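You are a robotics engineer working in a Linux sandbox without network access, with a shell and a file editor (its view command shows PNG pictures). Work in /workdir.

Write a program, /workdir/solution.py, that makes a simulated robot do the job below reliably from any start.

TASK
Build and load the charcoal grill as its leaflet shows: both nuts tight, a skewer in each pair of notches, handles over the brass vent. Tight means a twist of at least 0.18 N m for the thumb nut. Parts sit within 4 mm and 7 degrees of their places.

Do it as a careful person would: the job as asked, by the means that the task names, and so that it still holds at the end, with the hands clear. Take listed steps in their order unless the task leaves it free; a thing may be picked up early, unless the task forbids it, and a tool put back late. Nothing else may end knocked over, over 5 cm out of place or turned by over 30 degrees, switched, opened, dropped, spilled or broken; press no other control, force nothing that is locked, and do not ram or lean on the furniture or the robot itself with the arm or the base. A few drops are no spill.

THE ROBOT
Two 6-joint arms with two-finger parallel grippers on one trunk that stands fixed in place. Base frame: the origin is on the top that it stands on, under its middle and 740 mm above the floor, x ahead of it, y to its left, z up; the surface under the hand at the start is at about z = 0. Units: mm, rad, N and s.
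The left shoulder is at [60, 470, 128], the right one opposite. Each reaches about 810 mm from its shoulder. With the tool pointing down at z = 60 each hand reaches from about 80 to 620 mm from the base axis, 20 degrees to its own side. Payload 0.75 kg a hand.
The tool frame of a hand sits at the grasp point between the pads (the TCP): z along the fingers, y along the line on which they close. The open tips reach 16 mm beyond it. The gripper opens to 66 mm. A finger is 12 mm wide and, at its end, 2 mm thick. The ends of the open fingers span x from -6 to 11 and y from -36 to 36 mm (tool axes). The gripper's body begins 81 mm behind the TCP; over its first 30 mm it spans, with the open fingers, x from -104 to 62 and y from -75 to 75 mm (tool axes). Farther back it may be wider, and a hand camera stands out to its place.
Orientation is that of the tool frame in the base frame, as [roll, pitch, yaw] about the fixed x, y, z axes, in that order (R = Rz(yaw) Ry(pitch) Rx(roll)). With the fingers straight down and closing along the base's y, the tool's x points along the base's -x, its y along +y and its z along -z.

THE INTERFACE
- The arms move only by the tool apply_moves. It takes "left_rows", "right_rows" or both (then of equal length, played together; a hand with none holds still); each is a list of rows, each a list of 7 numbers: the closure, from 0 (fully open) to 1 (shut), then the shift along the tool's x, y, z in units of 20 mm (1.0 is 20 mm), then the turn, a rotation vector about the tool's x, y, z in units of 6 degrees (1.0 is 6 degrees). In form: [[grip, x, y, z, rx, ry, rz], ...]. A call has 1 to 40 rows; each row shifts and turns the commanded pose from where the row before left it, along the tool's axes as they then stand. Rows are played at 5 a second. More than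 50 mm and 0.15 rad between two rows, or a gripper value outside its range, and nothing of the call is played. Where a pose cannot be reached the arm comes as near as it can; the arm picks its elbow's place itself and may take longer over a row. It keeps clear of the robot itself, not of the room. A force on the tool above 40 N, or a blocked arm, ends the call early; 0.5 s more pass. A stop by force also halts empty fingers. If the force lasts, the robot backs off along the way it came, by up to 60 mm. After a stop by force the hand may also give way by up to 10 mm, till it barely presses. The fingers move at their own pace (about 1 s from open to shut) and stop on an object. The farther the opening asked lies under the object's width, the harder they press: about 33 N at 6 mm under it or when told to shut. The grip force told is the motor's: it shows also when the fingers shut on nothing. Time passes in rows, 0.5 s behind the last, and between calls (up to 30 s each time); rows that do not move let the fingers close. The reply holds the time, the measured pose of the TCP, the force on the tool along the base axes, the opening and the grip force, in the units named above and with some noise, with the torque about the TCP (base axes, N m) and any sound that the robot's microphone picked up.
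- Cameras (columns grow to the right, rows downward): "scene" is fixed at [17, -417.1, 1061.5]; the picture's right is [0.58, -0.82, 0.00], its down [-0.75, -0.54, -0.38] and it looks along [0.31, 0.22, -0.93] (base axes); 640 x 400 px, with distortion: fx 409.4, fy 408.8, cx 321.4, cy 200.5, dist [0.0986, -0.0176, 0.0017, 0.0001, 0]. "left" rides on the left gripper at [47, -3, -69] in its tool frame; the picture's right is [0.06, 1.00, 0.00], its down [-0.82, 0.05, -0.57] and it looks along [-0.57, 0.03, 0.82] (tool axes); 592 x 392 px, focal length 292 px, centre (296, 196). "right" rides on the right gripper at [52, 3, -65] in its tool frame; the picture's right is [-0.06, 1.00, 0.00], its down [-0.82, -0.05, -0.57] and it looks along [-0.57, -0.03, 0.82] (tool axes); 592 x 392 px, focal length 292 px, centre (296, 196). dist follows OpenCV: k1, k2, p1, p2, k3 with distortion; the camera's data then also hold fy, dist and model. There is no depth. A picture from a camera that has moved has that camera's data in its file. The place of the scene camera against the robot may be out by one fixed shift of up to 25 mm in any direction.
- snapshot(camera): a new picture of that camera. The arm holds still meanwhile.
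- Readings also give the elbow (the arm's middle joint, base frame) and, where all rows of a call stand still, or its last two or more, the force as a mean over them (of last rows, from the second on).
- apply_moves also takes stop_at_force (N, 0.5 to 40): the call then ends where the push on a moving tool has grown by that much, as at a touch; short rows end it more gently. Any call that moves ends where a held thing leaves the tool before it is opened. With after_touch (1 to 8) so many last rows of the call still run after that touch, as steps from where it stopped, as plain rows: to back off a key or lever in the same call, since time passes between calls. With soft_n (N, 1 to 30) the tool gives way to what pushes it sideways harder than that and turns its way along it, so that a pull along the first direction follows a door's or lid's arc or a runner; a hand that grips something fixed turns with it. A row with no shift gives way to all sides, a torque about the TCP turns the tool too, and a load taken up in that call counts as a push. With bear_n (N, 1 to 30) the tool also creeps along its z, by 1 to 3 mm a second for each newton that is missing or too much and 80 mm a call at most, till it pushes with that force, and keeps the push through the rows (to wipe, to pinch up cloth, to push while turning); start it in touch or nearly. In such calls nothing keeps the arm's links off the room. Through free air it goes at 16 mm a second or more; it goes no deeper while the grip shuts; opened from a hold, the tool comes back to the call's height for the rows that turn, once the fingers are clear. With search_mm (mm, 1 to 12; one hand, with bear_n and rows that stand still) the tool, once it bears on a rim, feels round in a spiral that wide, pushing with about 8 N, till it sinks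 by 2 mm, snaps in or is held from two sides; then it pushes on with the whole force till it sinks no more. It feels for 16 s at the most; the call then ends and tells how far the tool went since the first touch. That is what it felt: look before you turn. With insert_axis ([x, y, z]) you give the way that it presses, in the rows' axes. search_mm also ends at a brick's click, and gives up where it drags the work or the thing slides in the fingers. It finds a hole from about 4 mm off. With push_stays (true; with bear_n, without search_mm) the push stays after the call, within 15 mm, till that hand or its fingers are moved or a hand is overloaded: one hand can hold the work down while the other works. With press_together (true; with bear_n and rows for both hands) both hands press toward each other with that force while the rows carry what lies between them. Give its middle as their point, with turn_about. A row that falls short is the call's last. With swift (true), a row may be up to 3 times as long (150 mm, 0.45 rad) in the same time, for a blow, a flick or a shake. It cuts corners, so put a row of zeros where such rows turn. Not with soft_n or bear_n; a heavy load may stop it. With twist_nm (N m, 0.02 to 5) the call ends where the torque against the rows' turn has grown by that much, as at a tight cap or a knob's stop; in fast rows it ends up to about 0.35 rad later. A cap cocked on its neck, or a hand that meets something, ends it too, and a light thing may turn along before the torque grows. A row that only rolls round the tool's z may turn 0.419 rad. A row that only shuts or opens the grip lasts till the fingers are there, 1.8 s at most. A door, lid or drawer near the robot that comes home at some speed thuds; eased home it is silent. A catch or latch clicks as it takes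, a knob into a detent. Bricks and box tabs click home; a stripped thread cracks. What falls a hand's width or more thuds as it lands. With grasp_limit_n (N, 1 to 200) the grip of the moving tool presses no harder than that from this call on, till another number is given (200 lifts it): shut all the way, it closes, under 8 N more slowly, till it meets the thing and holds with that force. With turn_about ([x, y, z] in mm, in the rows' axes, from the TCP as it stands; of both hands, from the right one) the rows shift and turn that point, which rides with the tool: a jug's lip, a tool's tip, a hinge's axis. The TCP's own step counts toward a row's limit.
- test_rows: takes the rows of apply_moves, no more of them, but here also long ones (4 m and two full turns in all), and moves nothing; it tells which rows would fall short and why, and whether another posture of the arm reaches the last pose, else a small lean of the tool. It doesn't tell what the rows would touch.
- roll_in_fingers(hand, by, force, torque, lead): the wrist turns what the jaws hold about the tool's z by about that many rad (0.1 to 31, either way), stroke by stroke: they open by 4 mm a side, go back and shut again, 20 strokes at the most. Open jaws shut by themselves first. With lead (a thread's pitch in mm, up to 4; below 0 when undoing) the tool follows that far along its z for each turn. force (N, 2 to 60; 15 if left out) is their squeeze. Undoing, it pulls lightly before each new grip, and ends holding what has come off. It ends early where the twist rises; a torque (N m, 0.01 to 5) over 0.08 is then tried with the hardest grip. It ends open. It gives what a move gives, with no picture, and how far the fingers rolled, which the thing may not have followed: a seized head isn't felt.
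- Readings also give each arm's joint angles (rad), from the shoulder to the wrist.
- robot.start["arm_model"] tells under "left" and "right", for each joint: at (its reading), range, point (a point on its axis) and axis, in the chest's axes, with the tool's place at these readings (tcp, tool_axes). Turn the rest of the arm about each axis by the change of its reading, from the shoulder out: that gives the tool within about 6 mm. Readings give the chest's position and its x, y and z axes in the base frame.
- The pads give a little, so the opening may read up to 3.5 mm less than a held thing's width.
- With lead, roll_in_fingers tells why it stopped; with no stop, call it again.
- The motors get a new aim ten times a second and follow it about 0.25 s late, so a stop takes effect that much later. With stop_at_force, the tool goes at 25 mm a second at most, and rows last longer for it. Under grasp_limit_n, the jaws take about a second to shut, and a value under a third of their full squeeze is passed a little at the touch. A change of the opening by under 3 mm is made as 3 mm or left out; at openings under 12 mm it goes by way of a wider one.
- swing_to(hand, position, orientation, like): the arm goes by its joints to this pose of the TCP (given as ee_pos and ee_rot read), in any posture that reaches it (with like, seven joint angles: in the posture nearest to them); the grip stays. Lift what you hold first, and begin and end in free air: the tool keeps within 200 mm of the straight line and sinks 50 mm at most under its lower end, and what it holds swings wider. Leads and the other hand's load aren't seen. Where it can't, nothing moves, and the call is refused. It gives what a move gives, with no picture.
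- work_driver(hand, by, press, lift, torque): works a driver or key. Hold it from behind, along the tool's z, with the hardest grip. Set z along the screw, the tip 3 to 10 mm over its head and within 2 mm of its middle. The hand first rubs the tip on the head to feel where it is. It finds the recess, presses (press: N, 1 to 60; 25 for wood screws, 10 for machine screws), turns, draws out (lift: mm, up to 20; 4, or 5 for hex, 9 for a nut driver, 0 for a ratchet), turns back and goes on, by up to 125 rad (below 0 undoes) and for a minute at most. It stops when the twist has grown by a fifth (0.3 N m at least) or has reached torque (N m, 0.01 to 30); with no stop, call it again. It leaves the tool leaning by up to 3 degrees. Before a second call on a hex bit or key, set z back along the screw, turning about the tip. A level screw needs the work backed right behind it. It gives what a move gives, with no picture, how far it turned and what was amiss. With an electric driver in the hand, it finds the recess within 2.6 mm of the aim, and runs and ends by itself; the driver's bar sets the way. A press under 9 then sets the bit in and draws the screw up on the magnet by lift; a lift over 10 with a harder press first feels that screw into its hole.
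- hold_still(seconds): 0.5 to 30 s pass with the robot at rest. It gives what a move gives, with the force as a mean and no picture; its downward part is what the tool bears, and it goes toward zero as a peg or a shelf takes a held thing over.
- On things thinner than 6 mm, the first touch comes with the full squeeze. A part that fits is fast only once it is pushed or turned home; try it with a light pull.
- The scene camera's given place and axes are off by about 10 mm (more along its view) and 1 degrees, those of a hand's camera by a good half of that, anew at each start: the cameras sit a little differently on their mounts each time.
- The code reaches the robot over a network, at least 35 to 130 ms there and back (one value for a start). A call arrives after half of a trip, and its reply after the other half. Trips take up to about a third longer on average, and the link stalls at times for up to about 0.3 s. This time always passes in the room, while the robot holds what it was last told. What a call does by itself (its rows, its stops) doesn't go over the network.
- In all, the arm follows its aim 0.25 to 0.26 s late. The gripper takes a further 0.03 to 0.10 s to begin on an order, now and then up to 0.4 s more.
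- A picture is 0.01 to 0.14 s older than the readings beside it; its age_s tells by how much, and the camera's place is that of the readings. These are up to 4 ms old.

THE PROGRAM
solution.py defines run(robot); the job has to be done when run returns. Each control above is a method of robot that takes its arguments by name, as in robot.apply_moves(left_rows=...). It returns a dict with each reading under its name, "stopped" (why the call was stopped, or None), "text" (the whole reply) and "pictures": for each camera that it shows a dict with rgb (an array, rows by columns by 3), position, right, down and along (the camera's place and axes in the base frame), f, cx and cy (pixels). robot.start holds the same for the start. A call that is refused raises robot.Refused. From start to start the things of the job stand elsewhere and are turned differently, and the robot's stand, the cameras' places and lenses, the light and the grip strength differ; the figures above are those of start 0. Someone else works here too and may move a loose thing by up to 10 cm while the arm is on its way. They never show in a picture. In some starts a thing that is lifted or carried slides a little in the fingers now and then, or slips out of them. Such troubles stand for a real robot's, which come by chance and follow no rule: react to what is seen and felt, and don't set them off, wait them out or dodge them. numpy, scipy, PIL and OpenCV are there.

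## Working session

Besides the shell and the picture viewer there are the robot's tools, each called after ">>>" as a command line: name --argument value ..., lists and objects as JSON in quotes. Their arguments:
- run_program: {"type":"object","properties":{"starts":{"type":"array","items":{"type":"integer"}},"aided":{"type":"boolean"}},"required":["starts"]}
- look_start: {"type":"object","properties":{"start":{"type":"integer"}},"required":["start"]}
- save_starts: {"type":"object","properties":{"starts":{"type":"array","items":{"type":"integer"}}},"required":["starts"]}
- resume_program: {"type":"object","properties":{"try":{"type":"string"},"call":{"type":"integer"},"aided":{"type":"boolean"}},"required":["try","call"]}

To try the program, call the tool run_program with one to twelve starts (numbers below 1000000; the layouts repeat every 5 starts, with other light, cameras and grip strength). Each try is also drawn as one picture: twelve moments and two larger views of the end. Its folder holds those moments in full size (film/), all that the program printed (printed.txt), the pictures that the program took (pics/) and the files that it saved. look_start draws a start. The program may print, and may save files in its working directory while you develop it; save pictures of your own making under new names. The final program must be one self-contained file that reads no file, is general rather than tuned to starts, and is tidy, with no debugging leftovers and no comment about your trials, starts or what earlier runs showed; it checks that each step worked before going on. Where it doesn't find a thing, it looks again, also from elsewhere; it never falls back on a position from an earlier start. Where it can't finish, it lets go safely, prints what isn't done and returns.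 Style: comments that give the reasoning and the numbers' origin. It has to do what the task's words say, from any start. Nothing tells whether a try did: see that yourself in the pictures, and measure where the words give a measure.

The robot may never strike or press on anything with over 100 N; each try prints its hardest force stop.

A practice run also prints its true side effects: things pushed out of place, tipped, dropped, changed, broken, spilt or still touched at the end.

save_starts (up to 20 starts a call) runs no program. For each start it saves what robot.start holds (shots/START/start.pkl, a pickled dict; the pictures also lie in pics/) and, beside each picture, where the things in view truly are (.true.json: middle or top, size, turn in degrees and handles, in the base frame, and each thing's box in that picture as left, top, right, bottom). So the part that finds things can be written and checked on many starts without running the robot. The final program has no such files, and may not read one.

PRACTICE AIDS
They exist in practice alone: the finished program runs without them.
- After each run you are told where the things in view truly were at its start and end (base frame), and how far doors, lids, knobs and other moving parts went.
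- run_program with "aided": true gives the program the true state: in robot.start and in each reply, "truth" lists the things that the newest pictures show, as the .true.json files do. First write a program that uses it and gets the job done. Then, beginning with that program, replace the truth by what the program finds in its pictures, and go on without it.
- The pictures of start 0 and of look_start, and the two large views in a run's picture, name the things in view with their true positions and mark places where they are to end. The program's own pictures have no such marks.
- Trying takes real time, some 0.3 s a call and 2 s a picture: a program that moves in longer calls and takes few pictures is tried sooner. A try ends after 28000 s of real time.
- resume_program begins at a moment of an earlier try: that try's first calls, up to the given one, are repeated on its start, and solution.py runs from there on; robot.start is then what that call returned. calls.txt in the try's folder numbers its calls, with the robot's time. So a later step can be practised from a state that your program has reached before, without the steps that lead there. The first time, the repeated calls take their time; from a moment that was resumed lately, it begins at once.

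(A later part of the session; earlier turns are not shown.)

```bash
cd /workdir; ls; ls dev; wc -l src/*; cat dev/sum.sh; ls -d */ | head -30
```

```text
dev
pics
runs
shots
solution.py
src
src_bak1
src_bak2
src_bak3
src_bak4
start0
v
__pycache__
a3.py
a4.py
a5.py
a6.py
armfit.py
ba.py
ba1.pkl
ba2.pkl
ba2.py
ba3.py
ba4.py
base.py
build.py
c2.py
c3.py
c4.py
c5.py
c6.py
cal20.pkl
cal21.pkl
cal22.pkl
cal23.pkl
cal24.pkl
cal5.pkl
close.py
closeup_run.py
data.py
devrun.py
e.py
e1.py
e2.py
e3.py
e4.py
e5.py
e6.py
ed.py
exp1.py
exp2.py
exp3.py
exp4.py
f1.py
f2.py
f3.py
f4.py
f5.py
f6.py
f7.py
f8.py
fake.py
fin.py
fing.pkl
fk.sh
geo.py
gl.sh
h.py
holdset.py
hs.py
hs2.py
kin.py
lagfit.py
lagv.py
lg.py
log.sh
mkworlds.py
mont.py
o1.txt
o2.txt
patch.py
patch_skewer.py
peck.sh
pk.py
resume.txt
sect.py
sfm.py
show.py
sl.py
sol.py
st.sh
sum.sh
survey2.py
sv.pkl
t.py
t1.py
t2.py
t3.py
t4.py
t5.py
t6.py
t7.py
t8.py
t9.py
t_sift.py
tomo.py
top.py
tr.py
ts.py
worlds.pkl
  140 src/10_geo.py
   95 src/20_parts.py
   97 src/30_kin.py
  251 src/40_view.py
  191 src/50_find.py
  206 src/60_arm.py
  374 src/70_bench.py
  388 src/80_job.py
 1742 total
#!/bin/bash
# sum.sh run...: troubles and placings
for r in "$@"; do echo == $r; grep -E "placed|TROUBLE|TRUTH|END|GAVE|Error| survey " /workdir/runs/$r/dbg.txt | sed -e 's/  */ /g' -e 's/\([0-9]\.[0-9][0-9]\)[0-9]*/\1/g' -e 's/\. / /g' -e 's/\.\]/]/g' -e 's/\[ /[/' -e 's/ \[(.*//' | awk -v all=${ALL:-0} '/placed/{s=$0; sub(/.*\[/,"",s); sub(/\]/,"",s); split(s,v," "); if(!all && v[1]^2+v[2]^2<2^2 && v[4]^2+v[5]^2+v[6]^2<4^2) next} {print}' | cut -c1-140; done
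dev/
pics/
runs/
shots/
src/
src_bak1/
src_bak2/
src_bak3/
src_bak4/
start0/
v/
```

```bash
cd /workdir; cat src/10_geo.py src/20_parts.py src/30_kin.py
```

```text
import collections
import contextlib
import functools
import itertools
import re

import cv2
import numpy as np
from scipy.spatial import ConvexHull
from scipy.spatial.transform import Rotation

DEG = np.pi / 180
norm = np.linalg.norm


# ---------------------------------------------------------------- geometry
# A pose is a 4 x 4 matrix in mm. A step is a shift and a rotation vector.

def pose(p=(0, 0, 0), R=np.eye(3)):
    T = np.eye(4)
    T[:3, 3], T[:3, :3] = p, R
    return T


def inv(T):
    return pose(-T[:3, :3].T @ T[:3, 3], T[:3, :3].T)


def carry(T, points):
    return np.asarray(points, float) @ T[:3, :3].T + T[:3, 3]


def shift(x=0, y=0, z=0):
    return pose((x, y, z))


def turn(x=0, y=0, z=0):
    return pose(R=cv2.Rodrigues(np.array([x, y, z], float))[0])


def flat(x, y, z=0, yaw=0):
    return shift(x, y, z) @ turn(z=yaw)


def step(d):
    return shift(*d[:3]) @ turn(*d[3:])


def between(A, B):
    """The step, in A's axes, that leads from pose A to pose B."""
    T = inv(A) @ B
    return np.r_[T[:3, 3], Rotation.from_matrix(T[:3, :3]).as_rotvec()]


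def yaw_of(T):
    return np.arctan2(T[1, 0], T[0, 0])


def unit(v):
    return v / (norm(v, axis=-1, keepdims=True) + 1e-12)


def box(x0, x1, y0, y1, z0, z1):
    return np.array(list(itertools.product((x0, x1), (y0, y1), (z0, z1))), float)


def loft(*layers):
    """Corners of a solid through level rectangles (x0, x1, y0, y1, z)."""
    return np.vstack([box(*layer, layer[4])[::2] for layer in layers])


def lathe(x, y, *rings, sides=16):
    """Corners of an upright round solid through rings (radius, z)."""
    angles = np.arange(sides) * 2 * np.pi / sides
    return np.array([[x + r * np.cos(a), y + r * np.sin(a), z] for r, z in rings for a in angles])


class Shape:
    """A union of convex solids, with points sampled along its true edges."""

    def __init__(self, solids, spacing=3.0, crease=37 * DEG):
        self.solids = solids
        self.planes, self.spheres, samples = [], [], []
        for k, corners in enumerate(solids):
            hull = ConvexHull(corners)
            faces = hull.equations
            self.planes.append(np.unique(faces.round(5), axis=0))
            self.spheres.append(self.sphere(corners))
            for a, neighbours in enumerate(hull.neighbors):
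                for j, b in enumerate(neighbours):
                    if b < a or faces[a, :3] @ faces[b, :3] > 0.9999:
                        continue
                    p, q = corners[np.delete(hull.simplices[a], j)]
                    n = max(1, round(norm(q - p) / spacing))
                    samples += [[*(p + (q - p) * t), *unit(q - p), *faces[a, :3], *faces[b, :3], k]
                                for t in (np.arange(n) + 0.5) / n]
        samples = np.array(samples)
        points, _, left, right, owner = np.split(samples, [3, 6, 9, 12], axis=1)
        # An edge is false where another solid covers it or continues one of its faces.
        for k, planes in enumerate(self.planes):
            for probe in (points + 0.3 * left - 0.1 * right, points + 0.3 * right - 0.1 * left):
                covered = (probe @ planes[:, :3].T + planes[:, 3] < 0.02).all(1)
                owner[covered & (owner[:, 0] != k)] = -1
        self.points, self.along, self.left, self.right, _ = np.split(
            samples[owner[:, 0] >= 0], [3, 6, 9, 12], axis=1)
        # Facets of a round surface show only where they form its outline.
        self.smooth = (self.left * self.right).sum(1) > np.cos(crease)
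        self.corners = np.vstack(solids)
        self.low, self.high = self.corners.min(0), self.corners.max(0)
        self.centre, self.radius = self.sphere(self.corners)

    @staticmethod
    def sphere(corners):
        centre = (corners.min(0) + corners.max(0)) / 2
        return centre, norm(corners - centre, axis=1).max()

    def hides(self, eye, points, margin):
        """Which of the points (own frame) lie behind the shape, grown by margin."""
        length = norm(points - eye, axis=1)
        rays = (points - eye) / length[:, None]

        def near(centre, radius):
            t = rays @ (centre - eye)
            return (norm(centre - eye) ** 2 - t * t < (radius + margin) ** 2) & (t - radius < length)

        hidden = np.zeros(len(points), bool)
        if near(self.centre, self.radius).any():
            for planes, sphere in zip(self.planes, self.spheres):
                i = np.nonzero(near(*sphere) & ~hidden)[0]
                if len(i):
                    slope = rays[i] @ planes[:, :3].T + 1e-12
                    t = -(planes[:, :3] @ eye + planes[:, 3] - margin) / slope
                    enter = np.where(slope < 0, t, 0).max(1)
                    leave = np.where(slope > 0, t, 1e9).min(1)
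                    hidden[i] = (enter < leave - 0.1) & (enter < length[i] - 0.6 - 3 * max(margin, 0))
        return hidden

    def distance(self, points):
        """A lower bound on each point's distance from the shape; below 0 inside."""
        return np.min([(points @ p[:, :3].T + p[:, 3]).max(1) for p in self.planes], axis=0)


# ---------------------------------------------------------------- the kit
# Sizes are those of the kit's parts, in mm. Each part's frame lies under its middle.

def case_solids():
    solids = [box(-110.5, 110.5, -65.5, 65.5, 11, FLOOR),
              loft((-87.7, 87.7, -42.7, 42.7, FLOOR), (-87.7, 87.7, -42.7, 42.7, HEARTH - 2.2),
                   (-86.2, 86.2, -41.2, 41.2, HEARTH))]
    for s in (-1, 1):
        solids += [loft(*[(-110.5, 110.5, s * 65.5, s * y, z) for y, z in ((62.5, 11), (62.5, RIM - 2), (63.8, RIM))]),
                   loft(*[(s * 110.5, s * x, -65.5, 65.5, z) for x, z in ((107.5, 11), (107.5, RIM - 2), (108.8, RIM))]),
                   box(s * 110.5, s * 136, -13.6, 13.6, 11, 20),
                   lathe(s * STUD_X, 0, (6.05, 20), (6.05, BRICK_TOP)),
                   lathe(s * STUD_X, 0, (2.9, BRICK_TOP), (2.9, STUD_TOP - 0.5), sides=12)]
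    return solids


def grate_solids():
    solids = []
    for s in (-1, 1):
        solids += [box(-86.5, 86.5, s * 34, s * 41.5, 0, 8), box(s * 79, s * 86.5, -34, 34, 0, 8)]
        solids += [box(s * x - 1.75, s * x + 1.75, -34, 34, 0, 18) for x in (17.5, 37.5, 72.5)]
        solids += [box(s * x - 2.75, s * x + 2.75, -34, 34, 0, 8) for x in (5.5, 27.5, 49.5, 60.5)]
    return solids


def log_solids():
    section = ((15, 13), (-15, 13), (7.5, 0), (-7.5, 0), (7.5, 26), (-7.5, 26))
    return [np.array([[x, y, z] for x in (-34.7, 34.7) for y, z in section])]


def clamp_solids():
    """Length along x; the pins lie toward +y and the hole, for whose rim a thin disc stands, toward -y."""
    solids = [box(-66.3, 66.3, -27.5, 27.5, 12, 15), lathe(0, -15.5, (3.9, 14), (3.9, 15.15), sides=24)]
    for s in (-1, 1):
        solids += [box(s * 63.3, s * 66.3, -27.5, 27.5, 0, 12),
                   lathe(s * PIN_Y, 15.5, (2.5, 15), (2.5, 25.5), (1.7, 27), sides=12)]
    return solids


def rest_solids():
    solids = [box(-88, 88, -7, 7, 0, 12)]
    solids += [box(s * 88, s * 104, t * 3.4, t * 7, 0, 12) for s in (-1, 1) for t in (-1, 1)]
    gaps = (-90, *NOTCHES, 90)
    return solids + [loft((a + 3, b - 3, -3, 3, 12), (a + 8, b - 8, -3, 3, 20)) for a, b in zip(gaps, gaps[1:])]


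def skewer_solids():
    """The frame lies under the middle cube; the handle points toward -x."""
    def rod(radius, x0, x1):
        return lathe(0, ROD, (radius, x0), (radius, x1), sides=12)[:, [2, 0, 1]]

    return ([box(x - 8.75, x + 8.75, -10.6, 10.6, 0.5, 20.5) for x in (-28.5, 0, 28.5)]
            + [rod(8.7, -20, 20), rod(2, -69, 69), box(-99, -69, -4.1, 4.1, 8.7, 12.3)])


FLOOR, HEARTH, RIM, BRICK_TOP, CLAMP_TOP, STUD_TOP = 16.5, 40.5, 62.5, 94.5, 97.3, 107
TRAY, ROD = 4, 10.5  # the skewers lie this high, on a tray, and their rods this much higher
STUD_X, PIN_Y, NOTCHES = 125, 54, (-63, -21, 21, 63)
PITCH, THREAD = 1.0, 6.7  # a nut goes down 1 mm a turn, and this far from where it first bites
TWIST = 0.23  # N m: safely over the 0.18 asked for, and under the 0.28 at which the pads slip on a nut
SHAPES = {
    "case": Shape(case_solids(), 4),
    "long brick": Shape([box(-53, 53, -9, 9, 0, 78)]),
    "short brick": Shape([box(-43, 43, -9, 9, 0, 78)]),
    "grate": Shape(grate_solids(), 5),
    "log": Shape(log_solids(), crease=70 * DEG),
    "clamp": Shape(clamp_solids()),
    "nut": Shape([lathe(0, 0, (12.8, 0), (12.8, 13), (10.2, 16), sides=32)]),
    "rest": Shape(rest_solids()),
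    "skewer": Shape(skewer_solids()),
    # An A3 sheet that leans back by 30 degrees; its frame lies at the middle of its foot.
    "leaflet": Shape([carry(turn(y=30 * DEG), box(0, 2, -210, 210, 0, 297))], 6),
    # The hand cameras see only a wall's foot; higher up, room is left for a window sill.
    "wall": Shape([box(0, 200, -900, 900, -100, 900), box(-60, 0, -900, 900, 370, 900)], 500),
    "clutter": Shape([box(0, 900, -900, 900, -200, 0)], 500),
    "mast": Shape([lathe(0, 0, (55, 0), (55, 60), sides=8), lathe(0, 0, (30, 60), (30, 900), sides=8)], 30),
    "arm stand": Shape([lathe(0, 0, (105, 0), (105, 25), (70, 80), (70, 170))], 30),
}

# How a part is taken: where the fingertips go in its frame, the tool's turns about the vertical
# in degrees, the part's width between the fingers, the openings to come with, and, for a tight
# spot, how far the grip may slide along the part (mm) and lean across it (degrees).
Part = collections.namedtuple("Part", "mass tips turns width openings slide lean squeeze", defaults=[200])
PARTS = {
    "long brick": Part(0.15, (0, 0, 54), (0, 180), 18, (44, 30), 30, 6),
    "short brick": Part(0.12, (0, 0, 54), (0, 180), 18, (44, 30), 24, 6),
    "grate": Part(0.15, (0, 0, 10), (90, 270), 38.5, (52,), 20, 6),
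    "log": Part(0.03, (0, 0, 7.5), (0, 180), 30, (50, 40), 20, 12),
    "clamp": Part(0.08, (0, 0, 4), (0, 180), 55, (66,), 40, 6),
    "nut": Part(0.03, (0, 0, 3), range(0, 360, 30), 25.6, (46, 34), 0, 0),
    "rest": Part(0.08, (0, 0, 2.5), (0, 180), 14, (34, 22), 76, 24),
    "skewer": Part(0.03, (-80, 0, 5), (0,), 8, (22,), 0, 24, 10),  # the full squeeze can break its handle
}


# ---------------------------------------------------------------- arm geometry
# Six joints: waist, shoulder, elbow, forearm roll, wrist pitch, wrist roll. The link
# lengths are those of the robot's arm model. Poses here are relative to the shoulder.

UPPER_ARM, FOREARM, HAND = np.array([60.0, 0, 300]), 300.0, 200.0
DOWN = turn(y=np.pi)


def links(q):
    """The frames of upper arm, forearm, forearm roll, wrist and tool."""
    upper = turn(z=q[0]) @ turn(y=q[1])
    fore = upper @ shift(*UPPER_ARM) @ turn(y=q[2])
    roll = fore @ turn(z=q[3])
    wrist = roll @ shift(z=FOREARM) @ turn(y=q[4])
    return upper, fore, roll, wrist, wrist @ shift(z=HAND) @ turn(z=q[5])


def joints(T):
    """Joint angles of a tool pose, with the elbow up; out of reach the arm is stretched."""
    wrist = T[:3, 3] - HAND * T[:3, 2]
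    a, b, d = norm(UPPER_ARM), FOREARM, norm(wrist)
    kink = np.arctan2(UPPER_ARM[0], UPPER_ARM[2])
    waist = np.arctan2(wrist[1], wrist[0])
    shoulder = (np.arctan2(norm(wrist[:2]), wrist[2]) - kink
                - np.arccos(np.clip((a * a + d * d - b * b) / (2 * a * d), -1, 1)))
    elbow = np.pi + kink - np.arccos(np.clip((a * a + b * b - d * d) / (2 * a * b), -1, 1))
    M = inv(turn(z=waist) @ turn(y=shoulder + elbow)) @ T
    return np.array([waist, shoulder, elbow, np.arctan2(M[1, 2], M[0, 2]),
                     np.arccos(np.clip(M[2, 2], -1, 1)), np.arctan2(M[2, 1], -M[2, 0])])


def weight_torques(q, load=0.0):
    """Gravity's torque on each joint in N m, from rough link masses and a load in kg."""
    upper, fore, roll, wrist, tool = links(q)
    masses = [(0.79, carry(upper, 0.68 * UPPER_ARM)), (0.33, carry(fore, (0, 0, 120))),
              (0.41, carry(roll, (0, 0, 240))), (0.12, carry(wrist, (0, 0, 45))),
              (0.62, carry(tool, (-20, 0, -110))), (load, tool[:3, 3])]
    torques = np.zeros(6)
    for j, (frame, column) in enumerate(((upper, 1), (fore, 1), (roll, 2), (wrist, 1), (tool, 2))):
        lever = sum(kg * (centre - frame[:3, 3]) for kg, centre in masses[j:])
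        torques[j + 1] = 0.00981 * (lever[0] * frame[1, column] - lever[1] * frame[0, column])
    return torques


class Calibration:
    """Maps an arm's readings to where its tool and camera truly are.

    The unknowns are six joint zeros, the stand's pose, the camera's pose on its mount and
    how far each joint bends per N m. SPREAD is their size before anything is seen, after
    the tolerances stated for the robot.
    """

    SPREAD = np.r_[[0.04] * 6, [6] * 3, [0.008] * 3, [5] * 3, [0.012] * 3, [0.004] * 6]

    def __init__(self, shoulder, mount):
        self.shoulder, self.mount = shoulder, mount
        self.errors = np.zeros(len(self.SPREAD))

    def read_joints(self, reading):
        return joints(inv(self.shoulder) @ reading)

    def read_pose(self, q):
        return self.shoulder @ links(q)[-1]

    def bend(self, q, errors):
        return errors[:6] + errors[18:24] * weight_torques(q)

    def tool(self, q, change=0):
        errors = self.errors + change
        return self.shoulder @ step(errors[6:12]) @ links(q + self.bend(q, errors))[-1]

    def camera_in_tool(self, change=0):
        return self.mount @ step((self.errors + change)[12:18])

    def camera(self, q, change=0):
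        return self.tool(q, change) @ self.camera_in_tool(change)

    def camera_slopes(self, q):
        """The camera's step per unit of each unknown."""
        here = self.camera(q)
        changes = np.diag(self.SPREAD * 0.01)
        return np.array([between(here, self.camera(q, c)) / c.sum() for c in changes]).T

    def joints_for(self, T):
        """The joint readings at which the tool truly has pose T."""
        q = joints(inv(self.shoulder @ step(self.errors[6:12])) @ T)
        return q - self.bend(q - self.bend(q, self.errors), self.errors)


def finger_solids(opening):
    """Both fingers in the tool frame: a tapering blade on a round root."""
    blade = np.vstack([box(-1.5, 8.5, 0, 1.5, 16, 16)[::2],
                       [[-23, 4.5, -60], [29, 4.5, -60], [24.5, 33.5, -60], [-23, 33.5, -60]]])
    root = box(0, 26, 11, 45, -75, -44)
    return [(solid + (0, opening / 2, 0)) * (1, s, 1) for solid in (blade, root) for s in (-1, 1)]
```

```bash
cd /workdir; cat src/40_view.py src/50_find.py
```

```text
# ---------------------------------------------------------------- measuring in pictures

FIXED = np.array([1e-3] * 3 + [1e-6] * 3)
RESTING = np.array([20, 20, 0.02, 2e-4, 2e-4, 0.3])  # free to slide and turn on its support
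ROUGHLY = np.array([20, 20, 2, 0.002, 0.002, 0.3])  # likewise, with the support's height in doubt


class Body:
    """One thing and where it is believed to be; a fit turns it about its pivot."""

    def __init__(self, kind, T, pivot=np.eye(4)):
        self.kind, self.shape, self.T, self.pivot = kind, SHAPES[kind], T, pivot

    def moved(self, d):
        return self.T @ self.pivot @ step(d) @ inv(self.pivot)


class View:
    """A hand camera's picture with the camera's pose T."""

    def __init__(self, picture, calibration):
        self.rgb, self.f = np.asarray(picture["rgb"]), picture["f"]
        self.centre = np.array([picture["cx"] - 0.5, picture["cy"]])  # in array indices
        self.calibration = calibration
        self.q = calibration.read_joints(self.stated_pose(picture) @ inv(calibration.mount))
        self.T = calibration.camera(self.q)
        self.image = cv2.GaussianBlur(self.rgb.astype(np.float32), (0, 0), 0.7)
        self.mask = np.zeros(self.rgb.shape[:2], np.uint8)

    @staticmethod
    def stated_pose(picture):
        u, _, vt = np.linalg.svd(np.c_[picture["right"], picture["down"], picture["along"]])
        return pose(picture["position"], u @ vt)

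    def pixels(self, seen):
        return seen[..., :2] / np.maximum(seen[..., 2:], 1) * self.f + self.centre

    def project(self, points):
        return self.pixels(carry(inv(self.T), points))

    def clear(self, uv, border=3, mask=None):
        """Which pixels lie in the picture and are not masked."""
        mask = self.mask if mask is None else mask
        ok = ((uv > border) & (uv < np.array(mask.shape[::-1]) - 1 - border)).all(-1)
        column, row = uv[ok].round().astype(int).T
        ok[ok] = mask[row, column] == 0
        return ok

    def silhouette(self, solids, T, grow):
        mask = np.zeros_like(self.mask)
        for corners in solids:
            seen = carry(inv(self.T) @ T, corners)
            ahead, behind = seen[seen[:, 2] > 5], seen[seen[:, 2] <= 5]
            if len(ahead):
                cuts = [a + (b - a) * (a[2] - 5) / (a[2] - b[2]) for a in ahead for b in behind]
                outline = self.pixels(np.vstack([ahead, *cuts])).round().astype(np.int32)
                cv2.fillConvexPoly(mask, cv2.convexHull(outline), 1)
        return cv2.dilate(mask, np.ones((2 * grow + 1,) * 2, np.uint8))

    def visible(self, body, scene):
        """Indices of the body's edge points that this picture should show."""
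        shape, eye = body.shape, carry(inv(body.T), self.T[:3, 3])
        rays = unit(shape.points - eye)
        left, right = (rays * shape.left).sum(1) < 0, (rays * shape.right).sum(1) < 0
        seen = carry(inv(self.T) @ body.T, shape.points)
        i = np.nonzero(np.where(shape.smooth, left != right, left | right) & (seen[:, 2] > 25)
                       & (np.abs((rays * shape.along).sum(1)) < 0.97) & self.clear(self.pixels(seen)))[0]
        if len(i):
            i = i[~shape.hides(eye, shape.points[i], -0.05)]
        for other in scene:
            if len(i) and other is not body:
                back = inv(other.T)
                i = i[~other.shape.hides(carry(back, self.T[:3, 3]), carry(back @ body.T, shape.points[i]), 0.3)]
        return i


class Edges:
    """What a picture shows across a body's expected edges, to `reach` pixels either side."""

    def __init__(self, view, body, index, reach):
        self.reach, self.index = reach, index
        M = inv(view.T) @ body.T
        points = body.shape.points[index]
        seen = carry(M, points)
        uv = view.pixels(seen)
        along = unit(view.pixels(carry(M, points + 0.2 * body.shape.along[index])) - uv)
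        across = np.c_[-along[:, 1], along[:, 0]]

        # Contrast in half-pixel steps, averaged over three lines side by side.
        line = uv[:, None] + 0.5 * np.arange(-2 * reach - 1, 2 * reach + 2)[:, None] * across[:, None]
        colour = sum(cv2.remap(view.image, (line + k * along[:, None]).astype(np.float32), None,
                               cv2.INTER_LINEAR, borderMode=cv2.BORDER_REPLICATE) for k in (-1.5, 0, 1.5)) / 3
        change = norm(colour[:, 2:] - colour[:, :-2], axis=2) * view.clear(line[:, 1:-1], 1)
        # Dividing by the root of the brightness evens out dark and bright parts.
        self.contrast = 4.6 * change / np.sqrt(colour[:, 1:-1].mean(2) + 6)

        # Peaks above the grain, placed to a fraction of a pixel by a parabola.
        a, b, c = change[:, :-2], change[:, 1:-1], change[:, 2:]
        peak = (b >= a) & (b > c) & (a > 0) & (c > 0) & (self.contrast[:, 1:-1] > 2.5)
        place = np.arange(1, 4 * reach) + 0.5 * (a - c) / np.minimum(a - 2 * b + c, -1e-6)
        self.offsets = np.where(peak, place / 2 - reach, 0)
        self.strength = peak * np.minimum(self.contrast[:, 1:-1] / 15, 1)

        # How far each point moves across its edge per step of the body or of the camera.
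        slope = np.c_[across, -(across * seen[:, :2]).sum(1) / seen[:, 2]] * view.f / seen[:, 2:]
        self.by_camera = -np.c_[slope, np.cross(seen, slope)]
        slope = slope @ M[:3, :3]
        self.by_body = np.c_[slope, np.cross(points - body.pivot[:3, 3], slope)]

    def match(self, expected, width):
        """Each point's best peak near the expected offset, and a weight for it."""
        weights = self.strength / (1 + ((self.offsets.T - expected).T / width) ** 2) ** 2
        rows, best = np.arange(len(weights)), weights.argmax(1)
        return self.offsets[rows, best], weights[rows, best]


COARSE_TO_FINE = ((7, 3.0), (4, 1.5), (3, 0.7))  # search reach and match width in pixels
WIDE_SEARCH = ((16, 8.0), *COARSE_TO_FINE)
STEADY = np.array([0.3] * 3 + [0.001] * 3)  # what a calibrated camera pose may still be off by


def fit(views, scene, free, landmarks=(), calibrations=(), slack=STEADY, stages=COARSE_TO_FINE):
    """Adjusts poses till the bodies' edges lie on those in the pictures.

    `free` maps a body to how far it may be off, in its own axes. Landmarks stay put and
    steady the cameras, each of which may differ by `slack` from its calibrated pose. The
    calibrations given are refined along with the bodies.
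    """
    spreads = [*free.values(), *[c.SPREAD for c in calibrations]]
    ends = np.cumsum([0] + [len(s) for s in spreads])
    slot = {item: slice(a, b) for item, a, b in zip([*free, *calibrations], ends, ends[1:])}
    stiffness = 1 / np.concatenate([[], *spreads]) ** 2
    anchors = {item: item.T for item in [*free, *views]}
    shown = [[(b, view.visible(b, scene)) for b in [*free, *landmarks]] for view in views]
    for reach, width in stages:
        drift = np.concatenate([[], *[between(anchors[b] @ b.pivot, b.T @ b.pivot) for b in free],
                                *[c.errors for c in calibrations]])
        terms = []
        for view, bodies in zip(views, shown):
            # Each view's unknowns are the shared ones followed by its own camera step.
            tie = np.c_[np.zeros((6, ends[-1])), np.eye(6)]
            if view.calibration in calibrations:
                tie[:, slot[view.calibration]] = -view.calibration.camera_slopes(view.q)
                anchors[view] = view.calibration.camera(view.q)
            terms.append((tie / slack[:, None], between(view.T, anchors[view]) / slack,
                          [(b, Edges(view, b, i, reach)) for b, i in bodies if len(i)]))
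        shared, own = np.zeros(ends[-1]), np.zeros((len(views), 6))
        for _ in range(5):
            H, g, blocks = np.diag(stiffness), -stiffness * drift, []
            for (tie, gap, seen), camera_step in zip(terms, own):
                A, b = tie.T @ tie, tie.T @ gap
                for body, edges in seen:
                    columns, J = np.arange(ends[-1], ends[-1] + 6), edges.by_camera
                    if body in free:
                        columns, J = np.r_[slot[body], columns], np.c_[edges.by_body, J]
                    offsets, weights = edges.match(J @ np.r_[shared, camera_step][columns], width)
                    A[np.ix_(columns, columns)] += J.T * weights @ J
                    b[columns] += J.T @ (weights * offsets)
                block = np.linalg.solve(A[-6:, -6:], np.c_[A[-6:, :-6], b[-6:]])
                H += A[:-6, :-6] - A[:-6, -6:] @ block[:, :-1]
                g += b[:-6] - A[:-6, -6:] @ block[:, -1]
                blocks.append(block)
            shared = np.linalg.solve(H, g)
            own = [block[:, -1] - block[:, :-1] @ shared for block in blocks]
        for view, camera_step in zip(views, own):
            view.T = view.T @ step(camera_step)
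        for body in free:
            body.T = body.moved(shared[slot[body]])
        for calibration in calibrations:
            calibration.errors = calibration.errors + shared[slot[calibration]]


def support(views, scene, body):
    """The share of the body's expected edges that the pictures show, and how many points were expected.

    A thing that has moved lengthwise still fits along most of its length, so the worst
    sixth of it makes up half of the result.
    """
    found, place = [], []
    for view in views:
        index = view.visible(body, scene)
        if len(index):
            found.extend(Edges(view, body, index, 3).match(0, 1.5)[1] > 0.17)
            place.extend(body.shape.points[index, 0])
    if not found:
        return 0.0, 0
    share, sixths = np.mean(found), np.linspace(body.shape.low[0], body.shape.high[0], 7)
    hits, expected = (np.histogram(place, sixths, weights=w)[0] for w in (np.array(found, float), None))
    return (share + ((hits + 10 * share) / (expected + 10)).min()) / 2, len(found)


def refit(views, scene, body, spread, guesses=(), searches=(COARSE_TO_FINE, WIDE_SEARCH)):
    """Fits one body, and again more widely and from other guesses while its support is poor; returns that support."""
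    results = []
    for guess, stages in itertools.product([body.T, *guesses], searches):
        body.T = guess
        fit(views, scene, {body: spread}, slack=FIXED, stages=stages)
        share = support(views, scene, body)[0]
        results.append((share + 0.1 * (not results), share, body.T))  # a later try must do clearly better
        if share > 0.85:
            break
    _, share, body.T = max(results, key=lambda result: result[0])
    return share


def beside(T, *distances):
    """Poses at these distances from T along its own x and y."""
    return [T @ shift(d * x, d * y) for d in distances for x, y in ((0, 1), (0, -1), (1, 0), (-1, 0))]


def calibrate_by_features(views, calibrations):
    """A first calibration that needs no known thing: rays to matching spots must meet."""
    sift, features = cv2.SIFT_create(500, contrastThreshold=0.02), []
    for view in views:
        spots, codes = sift.detectAndCompute(cv2.convertScaleAbs(16 * np.sqrt(view.image.mean(2))), 1 - view.mask)
        if len(spots) > 1:
            uv = np.array([s.pt for s in spots])
            rays = unit(np.c_[(uv - view.centre) / view.f, np.ones(len(uv))])
            features.append((views.index(view), rays, np.sqrt(codes / codes.sum(1, keepdims=True))))
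    pairs = []
    for (a, rays_a, codes_a), (b, rays_b, codes_b) in itertools.combinations(features, 2):
        unlike = 1 - codes_a @ codes_b.T
        best, ranked = unlike.argmin(1), np.partition(unlike, 1, axis=1)
        good = (ranked[:, 0] < 0.55 * ranked[:, 1]) & (unlike.argmin(0)[best] == np.arange(len(best)))
        pairs += [[a, b, *rays_a[k], *rays_b[best[k]]] for k in np.nonzero(good)[0]]
    pairs = np.array(pairs).reshape(-1, 8)
    first, second = pairs[:, :2].astype(int).T

    def misses(errors):
        change = dict(zip(calibrations, errors.reshape(len(calibrations), -1)))
        T = np.array([v.calibration.camera(v.q, change[v.calibration]) for v in views])
        ray_a = np.einsum("nij,nj->ni", T[first, :3, :3], pairs[:, 2:5])
        ray_b = np.einsum("nij,nj->ni", T[second, :3, :3], pairs[:, 5:8])
        baseline = T[second, :3, 3] - T[first, :3, 3]
        plane_a, plane_b = np.cross(baseline, ray_a), np.cross(baseline, ray_b)
        return views[0].f * (plane_a * ray_b).sum(1) / np.sqrt((plane_a ** 2 + plane_b ** 2).sum(1) + 1e-9)

    spread = np.tile(Calibration.SPREAD, len(calibrations))
    x = np.zeros(len(spread))
    for width in (30, 20, 10, 5, 3, 2, 1.5, 1, 1, 1):
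        miss = misses(x * spread)
        if width in (30, 5, 1.5):
            J = np.array([(misses((x + 0.01 * d) * spread) - miss) / 0.01 for d in np.eye(len(x))]).T
        weights = 1 / (width + miss ** 2 / width) ** 2
        x -= np.linalg.solve(J.T * weights @ J + np.eye(len(x)), J.T @ (weights * miss) + x)
    for calibration, change in zip(calibrations, (x * spread).reshape(len(calibrations), -1)):
        calibration.errors = calibration.errors + change
    for view in views:
        view.T = view.calibration.camera(view.q)


# ---------------------------------------------------------------- finding things

def tints(rgb):
    """Sorts colours by their red and blue against green, which light and shade hardly change."""
    level = np.log(rgb + 4.0)
    red, blue = level[..., 0] - level[..., 1], level[..., 2] - level[..., 1]
    green = (red < -0.11) & (blue < -0.04) & (red + blue < -0.24)
    warm = (red > 0) & (red - blue > 0.2)
    return {"green": green, "grey": ~green & (red - blue < 0.3), "clay": warm | (rgb.min(-1) > 170),
            "brass": (blue < -0.45) & (red > 0) & (red < 0.45), "red": (red > 0.4) & (blue > -0.25)}


TINT = {"long brick": "clay", "short brick": "clay", "nut": "brass", "skewer": "red"}  # all else is grey


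class Survey:
    """Pictures laid onto level planes: an edge agrees in all of them only at its own height."""

    CELL, BINS, LEVEL = 1.5, 12, 3.0  # mm per cell, directions of an edge, mm between planes

    def __init__(self, views, known, area):
        self.views, self.origin = views, np.array(area[::2], float)
        self.size = tuple(int(n) for n in (area[1::2] - self.origin) / self.CELL)
        self.open = [1 - np.max([v.mask] + [v.silhouette(b.shape.solids, b.T, 2) for b in known], axis=0)
                     for v in views]
        self.edge_maps, self.tint_maps = {}, {}

    def laid(self, z):
        """Yields each view's window on the plane, its colours there and where they count."""
        cells = np.array([[self.CELL, 0, self.origin[0]], [0, self.CELL, self.origin[1]], [0, 0, z], [0, 0, 1]])
        for view, unmasked in zip(self.views, self.open):
            # Rays flatter than 35 degrees are too coarse to be of use.
            foot, radius = (view.T[:2, 3] - self.origin) / self.CELL, 1.4 * (view.T[2, 3] - z) / self.CELL
            lens = np.array([[view.f, 0, view.centre[0]], [0, view.f, view.centre[1]], [0, 0, 1]])
            H, flags = lens @ inv(view.T)[:3] @ cells, cv2.WARP_INVERSE_MAP
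            valid = cv2.warpPerspective(unmasked, H, self.size, flags=flags)
            valid &= cv2.circle(np.zeros_like(valid), (int(foot[0]), int(foot[1])), max(0, int(radius)), 1, -1)
            valid = cv2.erode(valid, np.ones((5, 5), np.uint8))
            x, y, w, h = cv2.boundingRect(valid)
            if min(w, h) > 8:
                window, H = np.s_[y:y + h, x:x + w], H @ [[1, 0, x], [0, 1, y], [0, 0, 1]]
                yield window, cv2.warpPerspective(view.image, H, (w, h), flags=flags | cv2.INTER_LINEAR), valid[window]

    def edges(self, z):
        """For each direction, the share of the views that show such an edge at height z."""
        if z not in self.edge_maps:
            total = np.zeros((self.BINS + 1, *self.size[::-1]), np.float32)
            for window, colours, valid in self.laid(z):
                root = np.sqrt(colours + 6)
                dx, dy = cv2.Sobel(root, -1, 1, 0), cv2.Sobel(root, -1, 0, 1)
                cos, sin = (cv2.transform(m, np.ones((1, 3))) for m in (dx * dx - dy * dy, 2 * dx * dy))
                power = cv2.magnitude(cos, sin) + 1e-6
                strength = np.clip(np.sqrt(power) / 4 - 0.25, 0, 1) * valid
                for k, angle in enumerate(np.arange(self.BINS) * 2 * np.pi / self.BINS):
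                    aligned = cv2.addWeighted(cos, -np.cos(angle), sin, -np.sin(angle), 0) / power
                    total[k][window] += np.clip(5 * aligned - 3.6, 0, 1) * strength
                total[-1][window] += valid
            self.edge_maps[z] = (255 * total[:-1] / (total[-1] + 0.7)).astype(np.uint8)
        return self.edge_maps[z]

    def tint(self, name, z):
        """The share of the views that show this tint at height z."""
        if (name, z) not in self.tint_maps:
            total = np.zeros((2, *self.size[::-1]), np.float32)
            for window, colours, valid in self.laid(z):
                total[0][window] += tints(colours)[name] * valid
                total[1][window] += valid
            self.tint_maps[name, z] = (255 * total[0] / (total[1] + 0.1)).astype(np.uint8)
        return self.tint_maps[name, z]

    def gather(self, maps, points):
        """For each cell, the mean of the maps at these offsets from it."""
        total, (w, h) = np.zeros(self.size[::-1], np.uint16), self.size
        for values, (x, y) in zip(maps, (points[:, :2] / self.CELL).round().astype(int)):
            if abs(x) < w and abs(y) < h:
                total[max(0, -y):h - max(0, y), max(0, -x):w - max(0, x)] += \
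                    values[max(0, y):h + min(0, y), max(0, x):w + min(0, x)]
        return total.astype(np.float32) / (255 * len(points))

    def candidates(self, kind, shape, lie, count):
        """The likeliest poses of a thing that lies in this way, with their scores."""
        up = lie[2, :3]
        points, along = carry(lie, shape.points), shape.along @ lie[:3, :3].T
        left, right = shape.left @ up > 0.01, shape.right @ up > 0.01
        outline = ((left != right) & (np.abs(along[:, 2]) < 0.1)
                   & ~shape.hides(1e4 * up, shape.points, -0.05))
        levels = (points[:, 2] / self.LEVEL).round() * self.LEVEL
        outline &= (levels[:, None] == levels[outline]).mean(1) > 0.12
        outline = np.nonzero(outline)[0]
        outline = outline[np.linspace(0, len(outline) - 1, 60).astype(int)]
        ring = np.array([(x, y, 0) for x in (-1, -0.5, 0, 0.5, 1) for y in (-1, 0, 1) if 1 in (abs(x), abs(y))])
        ring *= points.max(0) + 8

        best, yaws = np.zeros((2, *self.size[::-1]), np.float32)
        for yaw in np.arange(0, np.pi * (2 if kind == "skewer" else 1), 2.5 / shape.radius):
            bins = ((np.arctan2(along[:, 1], along[:, 0]) + yaw) / np.pi * self.BINS).round().astype(int)
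            score = self.gather([self.edges(levels[i])[bins[i] % self.BINS] for i in outline],
                                carry(turn(z=yaw), points[outline]))
            if kind != "skewer":  # those lie on a tray; all else has the green table round it
                score *= 0.5 + 0.5 * self.gather([self.tint("green", 0)] * len(ring), carry(turn(z=yaw), ring))
            yaws[score > best] = yaw
            best = np.maximum(best, score)
        best *= 0.3 + 0.7 / 255 * cv2.blur(self.tint(TINT.get(kind, "grey"), levels[outline].max()), (7, 7))
        found = []
        for _ in range(count):
            _, score, _, (x, y) = cv2.minMaxLoc(best)
            found.append((score, flat(*self.origin + self.CELL * np.array([x, y]), 0, yaws[y, x]) @ lie))
            cv2.circle(best, (x, y), 12, 0, -1)
        return found

    def leaflet(self):
        """The leaflet's pose, from the notch that it cuts out of the table's green."""
        green, y = self.tint("green", 0), np.linspace(-204, 204, 24)
        inside = np.array([(4, v) for v in y] + [(x, s * 204) for x in (10, 20, 30, 40) for s in (-1, 1)])
        outside = np.array([(-4, v) for v in y] + [(x, s * 218) for x in (0, 5, 10, 15) for s in (-1, 1)])
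        options = []
        for yaw in np.arange(-20, 20, 0.8) * DEG:
            R = turn(z=yaw)[:2, :2]
            contrast = self.gather([green] * 32, outside @ R.T) - self.gather([green] * 32, inside @ R.T)
            _, score, _, cell = cv2.minMaxLoc(contrast)
            options.append((score, *self.origin + self.CELL * np.array(cell), 0, yaw))
        score, *place = max(options)
        return [Body("leaflet", flat(*place))] if score > 0.4 else []

    def walls(self):
        """A wall may stand wherever the table is seen to end, ahead and on the right."""
        green = cv2.morphologyEx((self.tint("green", 0) > 128).astype(np.uint8), cv2.MORPH_OPEN, np.ones((7, 7)))
        rim = cv2.convexHull(cv2.findNonZero(green))[:, 0] * self.CELL + self.origin
        middle, walls = (rim.min(0) + rim.max(0)) / 2, []
        for side in (0, -90):
            reach, yaw = min((((rim - middle) @ turn(z=yaw)[:2, 0]).max(), yaw)
                             for yaw in (side + np.arange(-8, 8, 0.25)) * DEG)
            walls.append(Body("wall", flat(*middle, 0, yaw) @ shift(x=reach)))
        return walls


def colours(views, scene, body, points):
    """The colours that the views show at these points of the body, where nothing hides them."""
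    found, points = [], carry(body.T, points)
    for view in views:
        uv = view.project(points)
        shown = view.clear(uv) & (carry(inv(view.T), points)[:, 2] > 25)
        for other in {body, *scene}:
            shown &= ~other.shape.hides(carry(inv(other.T), view.T[:3, 3]), carry(inv(other.T), points), -0.05)
        found.extend(view.image[tuple(uv[shown].round().astype(int).T[::-1])])
    return np.array(found).reshape(-1, 3)


def gap(shape, T, body):
    """A lower bound on the distance between a shape at pose T and a body, up to 30 mm."""
    least, M = 30.0, inv(body.T) @ T
    centre = carry(M, shape.centre)
    if norm(centre - centre.clip(body.shape.low, body.shape.high)) < shape.radius + least:
        for points, other in ((carry(M, shape.points), body.shape), (carry(inv(M), body.shape.points), shape)):
            near = points[((points > other.low - 30) & (points < other.high + 30)).all(1)]
            if len(near):
                least = min(least, other.distance(near).min())
    return least


# Tall and telling things come first, so that they are masked while the others are sought.
SEARCH_ORDER = ("case", "long brick", "short brick", "nut", "skewer", "clamp", "rest", "grate", "log")


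def discover(views, scene, wanted, area):
    """Bodies for as many of the wanted kinds as the views show in the area."""
    known, missing = list(scene), list(wanted)

    def has_room(body):
        return all(gap(body.shape, body.T, other) > -3 for other in known)

    # What is missed at first often shows in a second round, with all else masked.
    for kind in SEARCH_ORDER * (2 if len(wanted) > 1 else 1):
        if kind not in missing:
            continue
        options, lie = [], shift(z=TRAY * (kind == "skewer"))
        for score, T in Survey(views, known, area).candidates(kind, SHAPES[kind], lie, missing.count(kind) + 4):
            body = Body(kind, T)
            if score > 0.12 and has_room(body):
                share = refit(views, known, body, ROUGHLY, [], [COARSE_TO_FINE])
                if 0.4 < share < 0.7:
                    share = refit(views, known, body, ROUGHLY, [T @ turn(z=np.pi), *beside(T, 6)], [COARSE_TO_FINE])
                options.append((share, score, body))
        dbg(kind, [(round(float(a), 2), round(b, 2)) for a, b, c in options])
        for share, score, body in sorted(options, key=lambda o: -o[0] ** 3 * o[1]):
            if kind in missing and share > 0.6 and has_room(body):
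                known.append(body)
                missing.remove(kind)
    return known[len(scene):]
```

```bash
cd /workdir; cat src/60_arm.py
```

```text
# ---------------------------------------------------------------- moving one arm

class Trouble(Exception):
    """A step did not work out."""


@functools.lru_cache(maxsize=None)
def hand_shape(opening):
    """Fingers, slide bar, camera, bracket and wrist in the tool frame."""
    return Shape(finger_solids(opening) + [box(-25, 25, -75, 75, -115, -81), box(25, 64, -25, 25, -115, -64),
                                           box(-104, -25, -35, 35, -150, -93), box(-40, 40, -40, 40, -230, -115)], 8)


class Arm:
    """One arm, moved by where its tool truly is to be."""

    def __init__(self, robot, side):
        self.robot, self.side, self.outward = robot, side, 1 if side == "left" else -1
        reading = self.reading(robot.start)
        mount = inv(reading) @ View.stated_pose(robot.start["pictures"][side])
        self.calibration = Calibration(shift(60, 470 * self.outward, 128), mount)
        self.aim, self.aim_known = reading, False  # the commanded pose, in the readings' terms
        self.closure, self.at_ease = 0.0, True
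        self.elbow_room = np.inf  # from the shoulder to a wall beside it
        self.learnt_lag = np.zeros((2, 6))  # per joint, for turning down and up
        self.held, self.hold = None, None  # the part in the fingers and its pose in the tool frame
        self.origin = None  # where that part was taken from
        self.note(robot.start)

    def reading(self, reply):
        return pose(reply[self.side + "_ee_pos"], Rotation.from_euler("xyz", reply[self.side + "_ee_rot"]).as_matrix())

    def note(self, reply):
        self.q = self.calibration.read_joints(self.reading(reply))
        self.opening, self.angles = reply[self.side + "_opening"], reply[self.side + "_joint angles"]
        if self.held:
            self.held.T = self.tool @ self.hold

    @property
    def tool(self):
        return self.calibration.tool(self.q)

    @property
    def lost_hold(self):
        return bool(self.held) and self.opening < PARTS[self.held.kind].width / 4

    def joints_for(self, T):
        return self.calibration.joints_for(T)

    def leeway(self, q):
        """The room that a posture leaves, in mm: for the elbow before a wall's sill, and for the
        joints (50 mm to the rad) before limits that lie a little inside their ranges."""
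        elbow_out = self.outward * (300 * np.sin(q[1]) + 27) * np.sin(q[0]) + 24 * abs(np.cos(q[0])) + 87
        spare = np.minimum(q - (-2, -0.9, 0.62, -2.5, 0.3, -2.9), (2, 1.15, 2.9, 2.5, 2.1, 2.9) - q)
        return min(self.elbow_room - elbow_out, 50 * spare.min())

    def reaches(self, T, leeway=0):
        return self.leeway(self.joints_for(T)) > leeway

    def lag(self, q, ways):
        """How far the aim must lead each joint for it to reach q, turning in these ways (-1 to 1).

        Shoulder and elbow sag by 2.7 mrad per N m. Friction holds every joint back by a few
        mrad more; what these figures miss is learnt from the readings.
        """
        torques = weight_torques(q, PARTS[self.held.kind].mass if self.held else 0)
        friction = np.array([1.7, 4.5 + 1.25 * abs(torques[1]), 8, 2, 4, 2]) / 1000
        down, up = self.learnt_lag
        return ways * friction - torques * [0, 0.0027, 0.0027, 0, 0, 0] + down + (up - down) * (1 + ways) / 2

    def row(self, d=np.zeros(6)):
        return [self.closure, *(d / np.repeat((20, 6 * DEG), 3)).tolist()]

    def apply(self, rows, **options):
        """Plays rows; returns why the robot stopped early, if it did."""
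        for k in range(0, len(rows), 40):
            reply = self.robot.apply_moves(**{self.side + "_rows": rows[k:k + 40]}, **options)
            self.note(reply)
            if "arm leant on" in reply["text"] and self.leeway(self.q) > -6:
                self.elbow_room -= 8
            if reply["stopped"]:
                self.aim, self.aim_known, self.at_ease = self.reading(reply), False, False
                return reply["stopped"]
        return None

    def play(self, aims, still=0):
        """Leads the aim through these postures, in rows that keep under the limits for a row."""
        poses = [self.aim]
        for q in aims:
            start = self.calibration.read_joints(poses[-1])
            for count in itertools.count(1):
                leg = [self.calibration.read_pose(p) for p in np.linspace(start, q, count + 1)]
                if all(norm(d[:3]) < 35 and norm(d[3:]) < 0.13 for d in map(between, leg, leg[1:])):
                    break
            poses += leg[1:]
        poses += poses[-1:] * still
        self.aim, self.at_ease = poses[-1], False
        stopped = self.apply([self.row(d) for d in map(between, poses, poses[1:])])
        if self.lost_hold:
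            raise Trouble(f"a {self.held.kind} slipped out of the fingers")
        if stopped:
            raise Trouble(f"the {self.side} arm was {stopped}")

    def spin(self, to, lead=0.0, **options):
        """Turns the last joint alone to an angle, advancing by `lead` a turn; returns why it stopped early."""
        angle = to - self.calibration.read_joints(self.aim)[5]
        advance, roll = np.array([[0, 0, lead / (2 * np.pi), 0, 0, 0], [0, 0, 0, 0, 0, 1]]) * angle
        count = int(abs(angle) / 0.3) + 1
        self.aim = self.aim @ step(advance + roll)
        return self.apply([self.row(advance)] * bool(lead) + [self.row(roll / count)] * count, **options)

    def neutral_aim(self):
        """The aim at which the arm stays where it is without pushing on anything."""
        return self.calibration.read_pose(self.q + self.lag(self.q, 0))

    def reset_aim(self):
        """Sets the commanded pose outright: the robot doesn't tell it, and a sum of many rows drifts."""
        self.aim = self.neutral_aim()
        self.note(self.robot.swing_to(hand=self.side, position=self.aim[:3, 3].tolist(), like=list(self.angles),
                                      orientation=Rotation.from_matrix(self.aim[:3, :3]).as_euler("xyz").tolist()))
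        self.aim_known = True

    def swing(self, postures):
        """Goes through the postures by the joints, in free air."""
        if not self.aim_known:
            self.reset_aim()
        self.play([q + self.lag(q, np.sign(q - before)) for before, q in zip([self.q, *postures], postures)], still=2)

    def glide(self, *poses, pace=10, learn=False):
        """Moves the tool straight from pose to pose at up to `pace` mm a row; returns how far off it ends.

        The soft joints overshoot a jerk, so each leg first takes up their friction, and the last one ends slowly.
        """
        if not all(self.reaches(T, -8) for T in poses):
            raise Trouble(f"the {self.side} arm can't reach there")
        q, aims = self.q, [self.calibration.read_joints(self.aim)]
        for start, end in zip([self.tool, *poses], poses):
            way = between(start, end)
            left = length = max(norm(way[:3]), 100 * norm(way[3:]), 0.1)
            while left:
                after = max(left - pace, 0.4 * left * (end is poses[-1] and left > 0.7))
                before, q = q, self.joints_for(start @ step(way * (1 - after / length)))
                ways = np.clip((q - before) * length / (left - after) / 0.002, -1, 1)
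                if left == length:
                    aims += list(np.linspace(aims[-1], before + self.lag(before, ways), 3)[1:])
                aims.append(q + self.lag(q, ways))
                left = after
        self.play(aims[1:], still=1)
        miss = norm((self.tool - poses[-1])[:3, 3])
        if learn and self.aim_known and miss < 6:  # a greater miss comes from a touch
            share = 0.18 + 0.1 * np.outer((-1, 1), ways)
            self.learnt_lag = np.clip(self.learnt_lag + share * (q - self.q), -0.008, 0.008)
            dbg('LAG', self.side, self.held and self.held.kind, self.q, ways, self.calibration.read_joints(self.aim), length)
        dbg('   glide', (self.tool[:3, 3] - poses[-1][:3, 3]).round(1), np.degrees(between(poses[-1], self.tool)[3:]).round(1), ((q - self.q) * 1000).round(1), ways.round())
        return miss

    def settle(self, T, tolerance=0.7):
        """Comes down to T through free air, and again from above while the readings lie beside it."""
        self.glide(T, learn=True)
        for _ in range(3):
            if norm((self.tool[:3, 3] - T[:3, 3]) * (1, 1, 0.5)) > tolerance:
                self.glide(shift(z=6) @ T, T, learn=True)

    def feel_down(self, distance):
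        """Goes on down after a descent, in short steps; False as soon as the tool lags behind.

        No joint turns back meanwhile, so friction stays as it is and only a touch adds to the lag.
        """
        lag = 0
        for _ in range(round(distance / 1.5)):
            start = self.tool
            change = self.joints_for(shift(z=-1.5) @ start) - self.joints_for(start)
            self.play([self.calibration.read_joints(self.aim) + change])
            lag = max(0, lag + 1.5 + (self.tool - start)[2, 3])
            dbg('    feel', (self.tool - start)[:3, 3], round(lag, 1))
            if lag > 2:  # from 3.5 mm on a clamp tips in the fingers
                return False
        return True

    def set_fingers(self, opening, squeeze=200):
        """Works the fingers, first easing the arm so that it neither sinks nor springs aside."""
        before = self.aim
        if not self.at_ease:
            self.aim, self.at_ease = self.neutral_aim(), True
        easing = self.row(between(before, self.aim))
        self.closure = float(np.clip(1 - opening / 66, 0, 1))
        self.apply([easing, self.row(), self.row()], grasp_limit_n=squeeze)

    def wait(self, seconds):
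        self.note(self.robot.hold_still(seconds=seconds))

    def twist(self):
        """Turns the nut between the fingers on a little; True if it bears the twist asked for."""
        reply = self.robot.roll_in_fingers(hand=self.side, by=2.0, force=40, lead=PITCH, torque=TWIST)
        self.note(reply)
        self.aim, self.aim_known, self.at_ease = self.neutral_aim(), False, True
        self.set_fingers(46)
        slipping = re.search(r"slip, at about ([0-9.]+)", reply["text"])
        return "rose to the torque" in reply["text"] or bool(slipping) and float(slipping[1]) >= 0.2

    def look(self):
        view = View(self.robot.snapshot(camera=self.side)["pictures"][self.side], self.calibration)
        view.mask = view.silhouette(finger_solids(self.opening), self.calibration.tool(view.q), 4)
        return view
```

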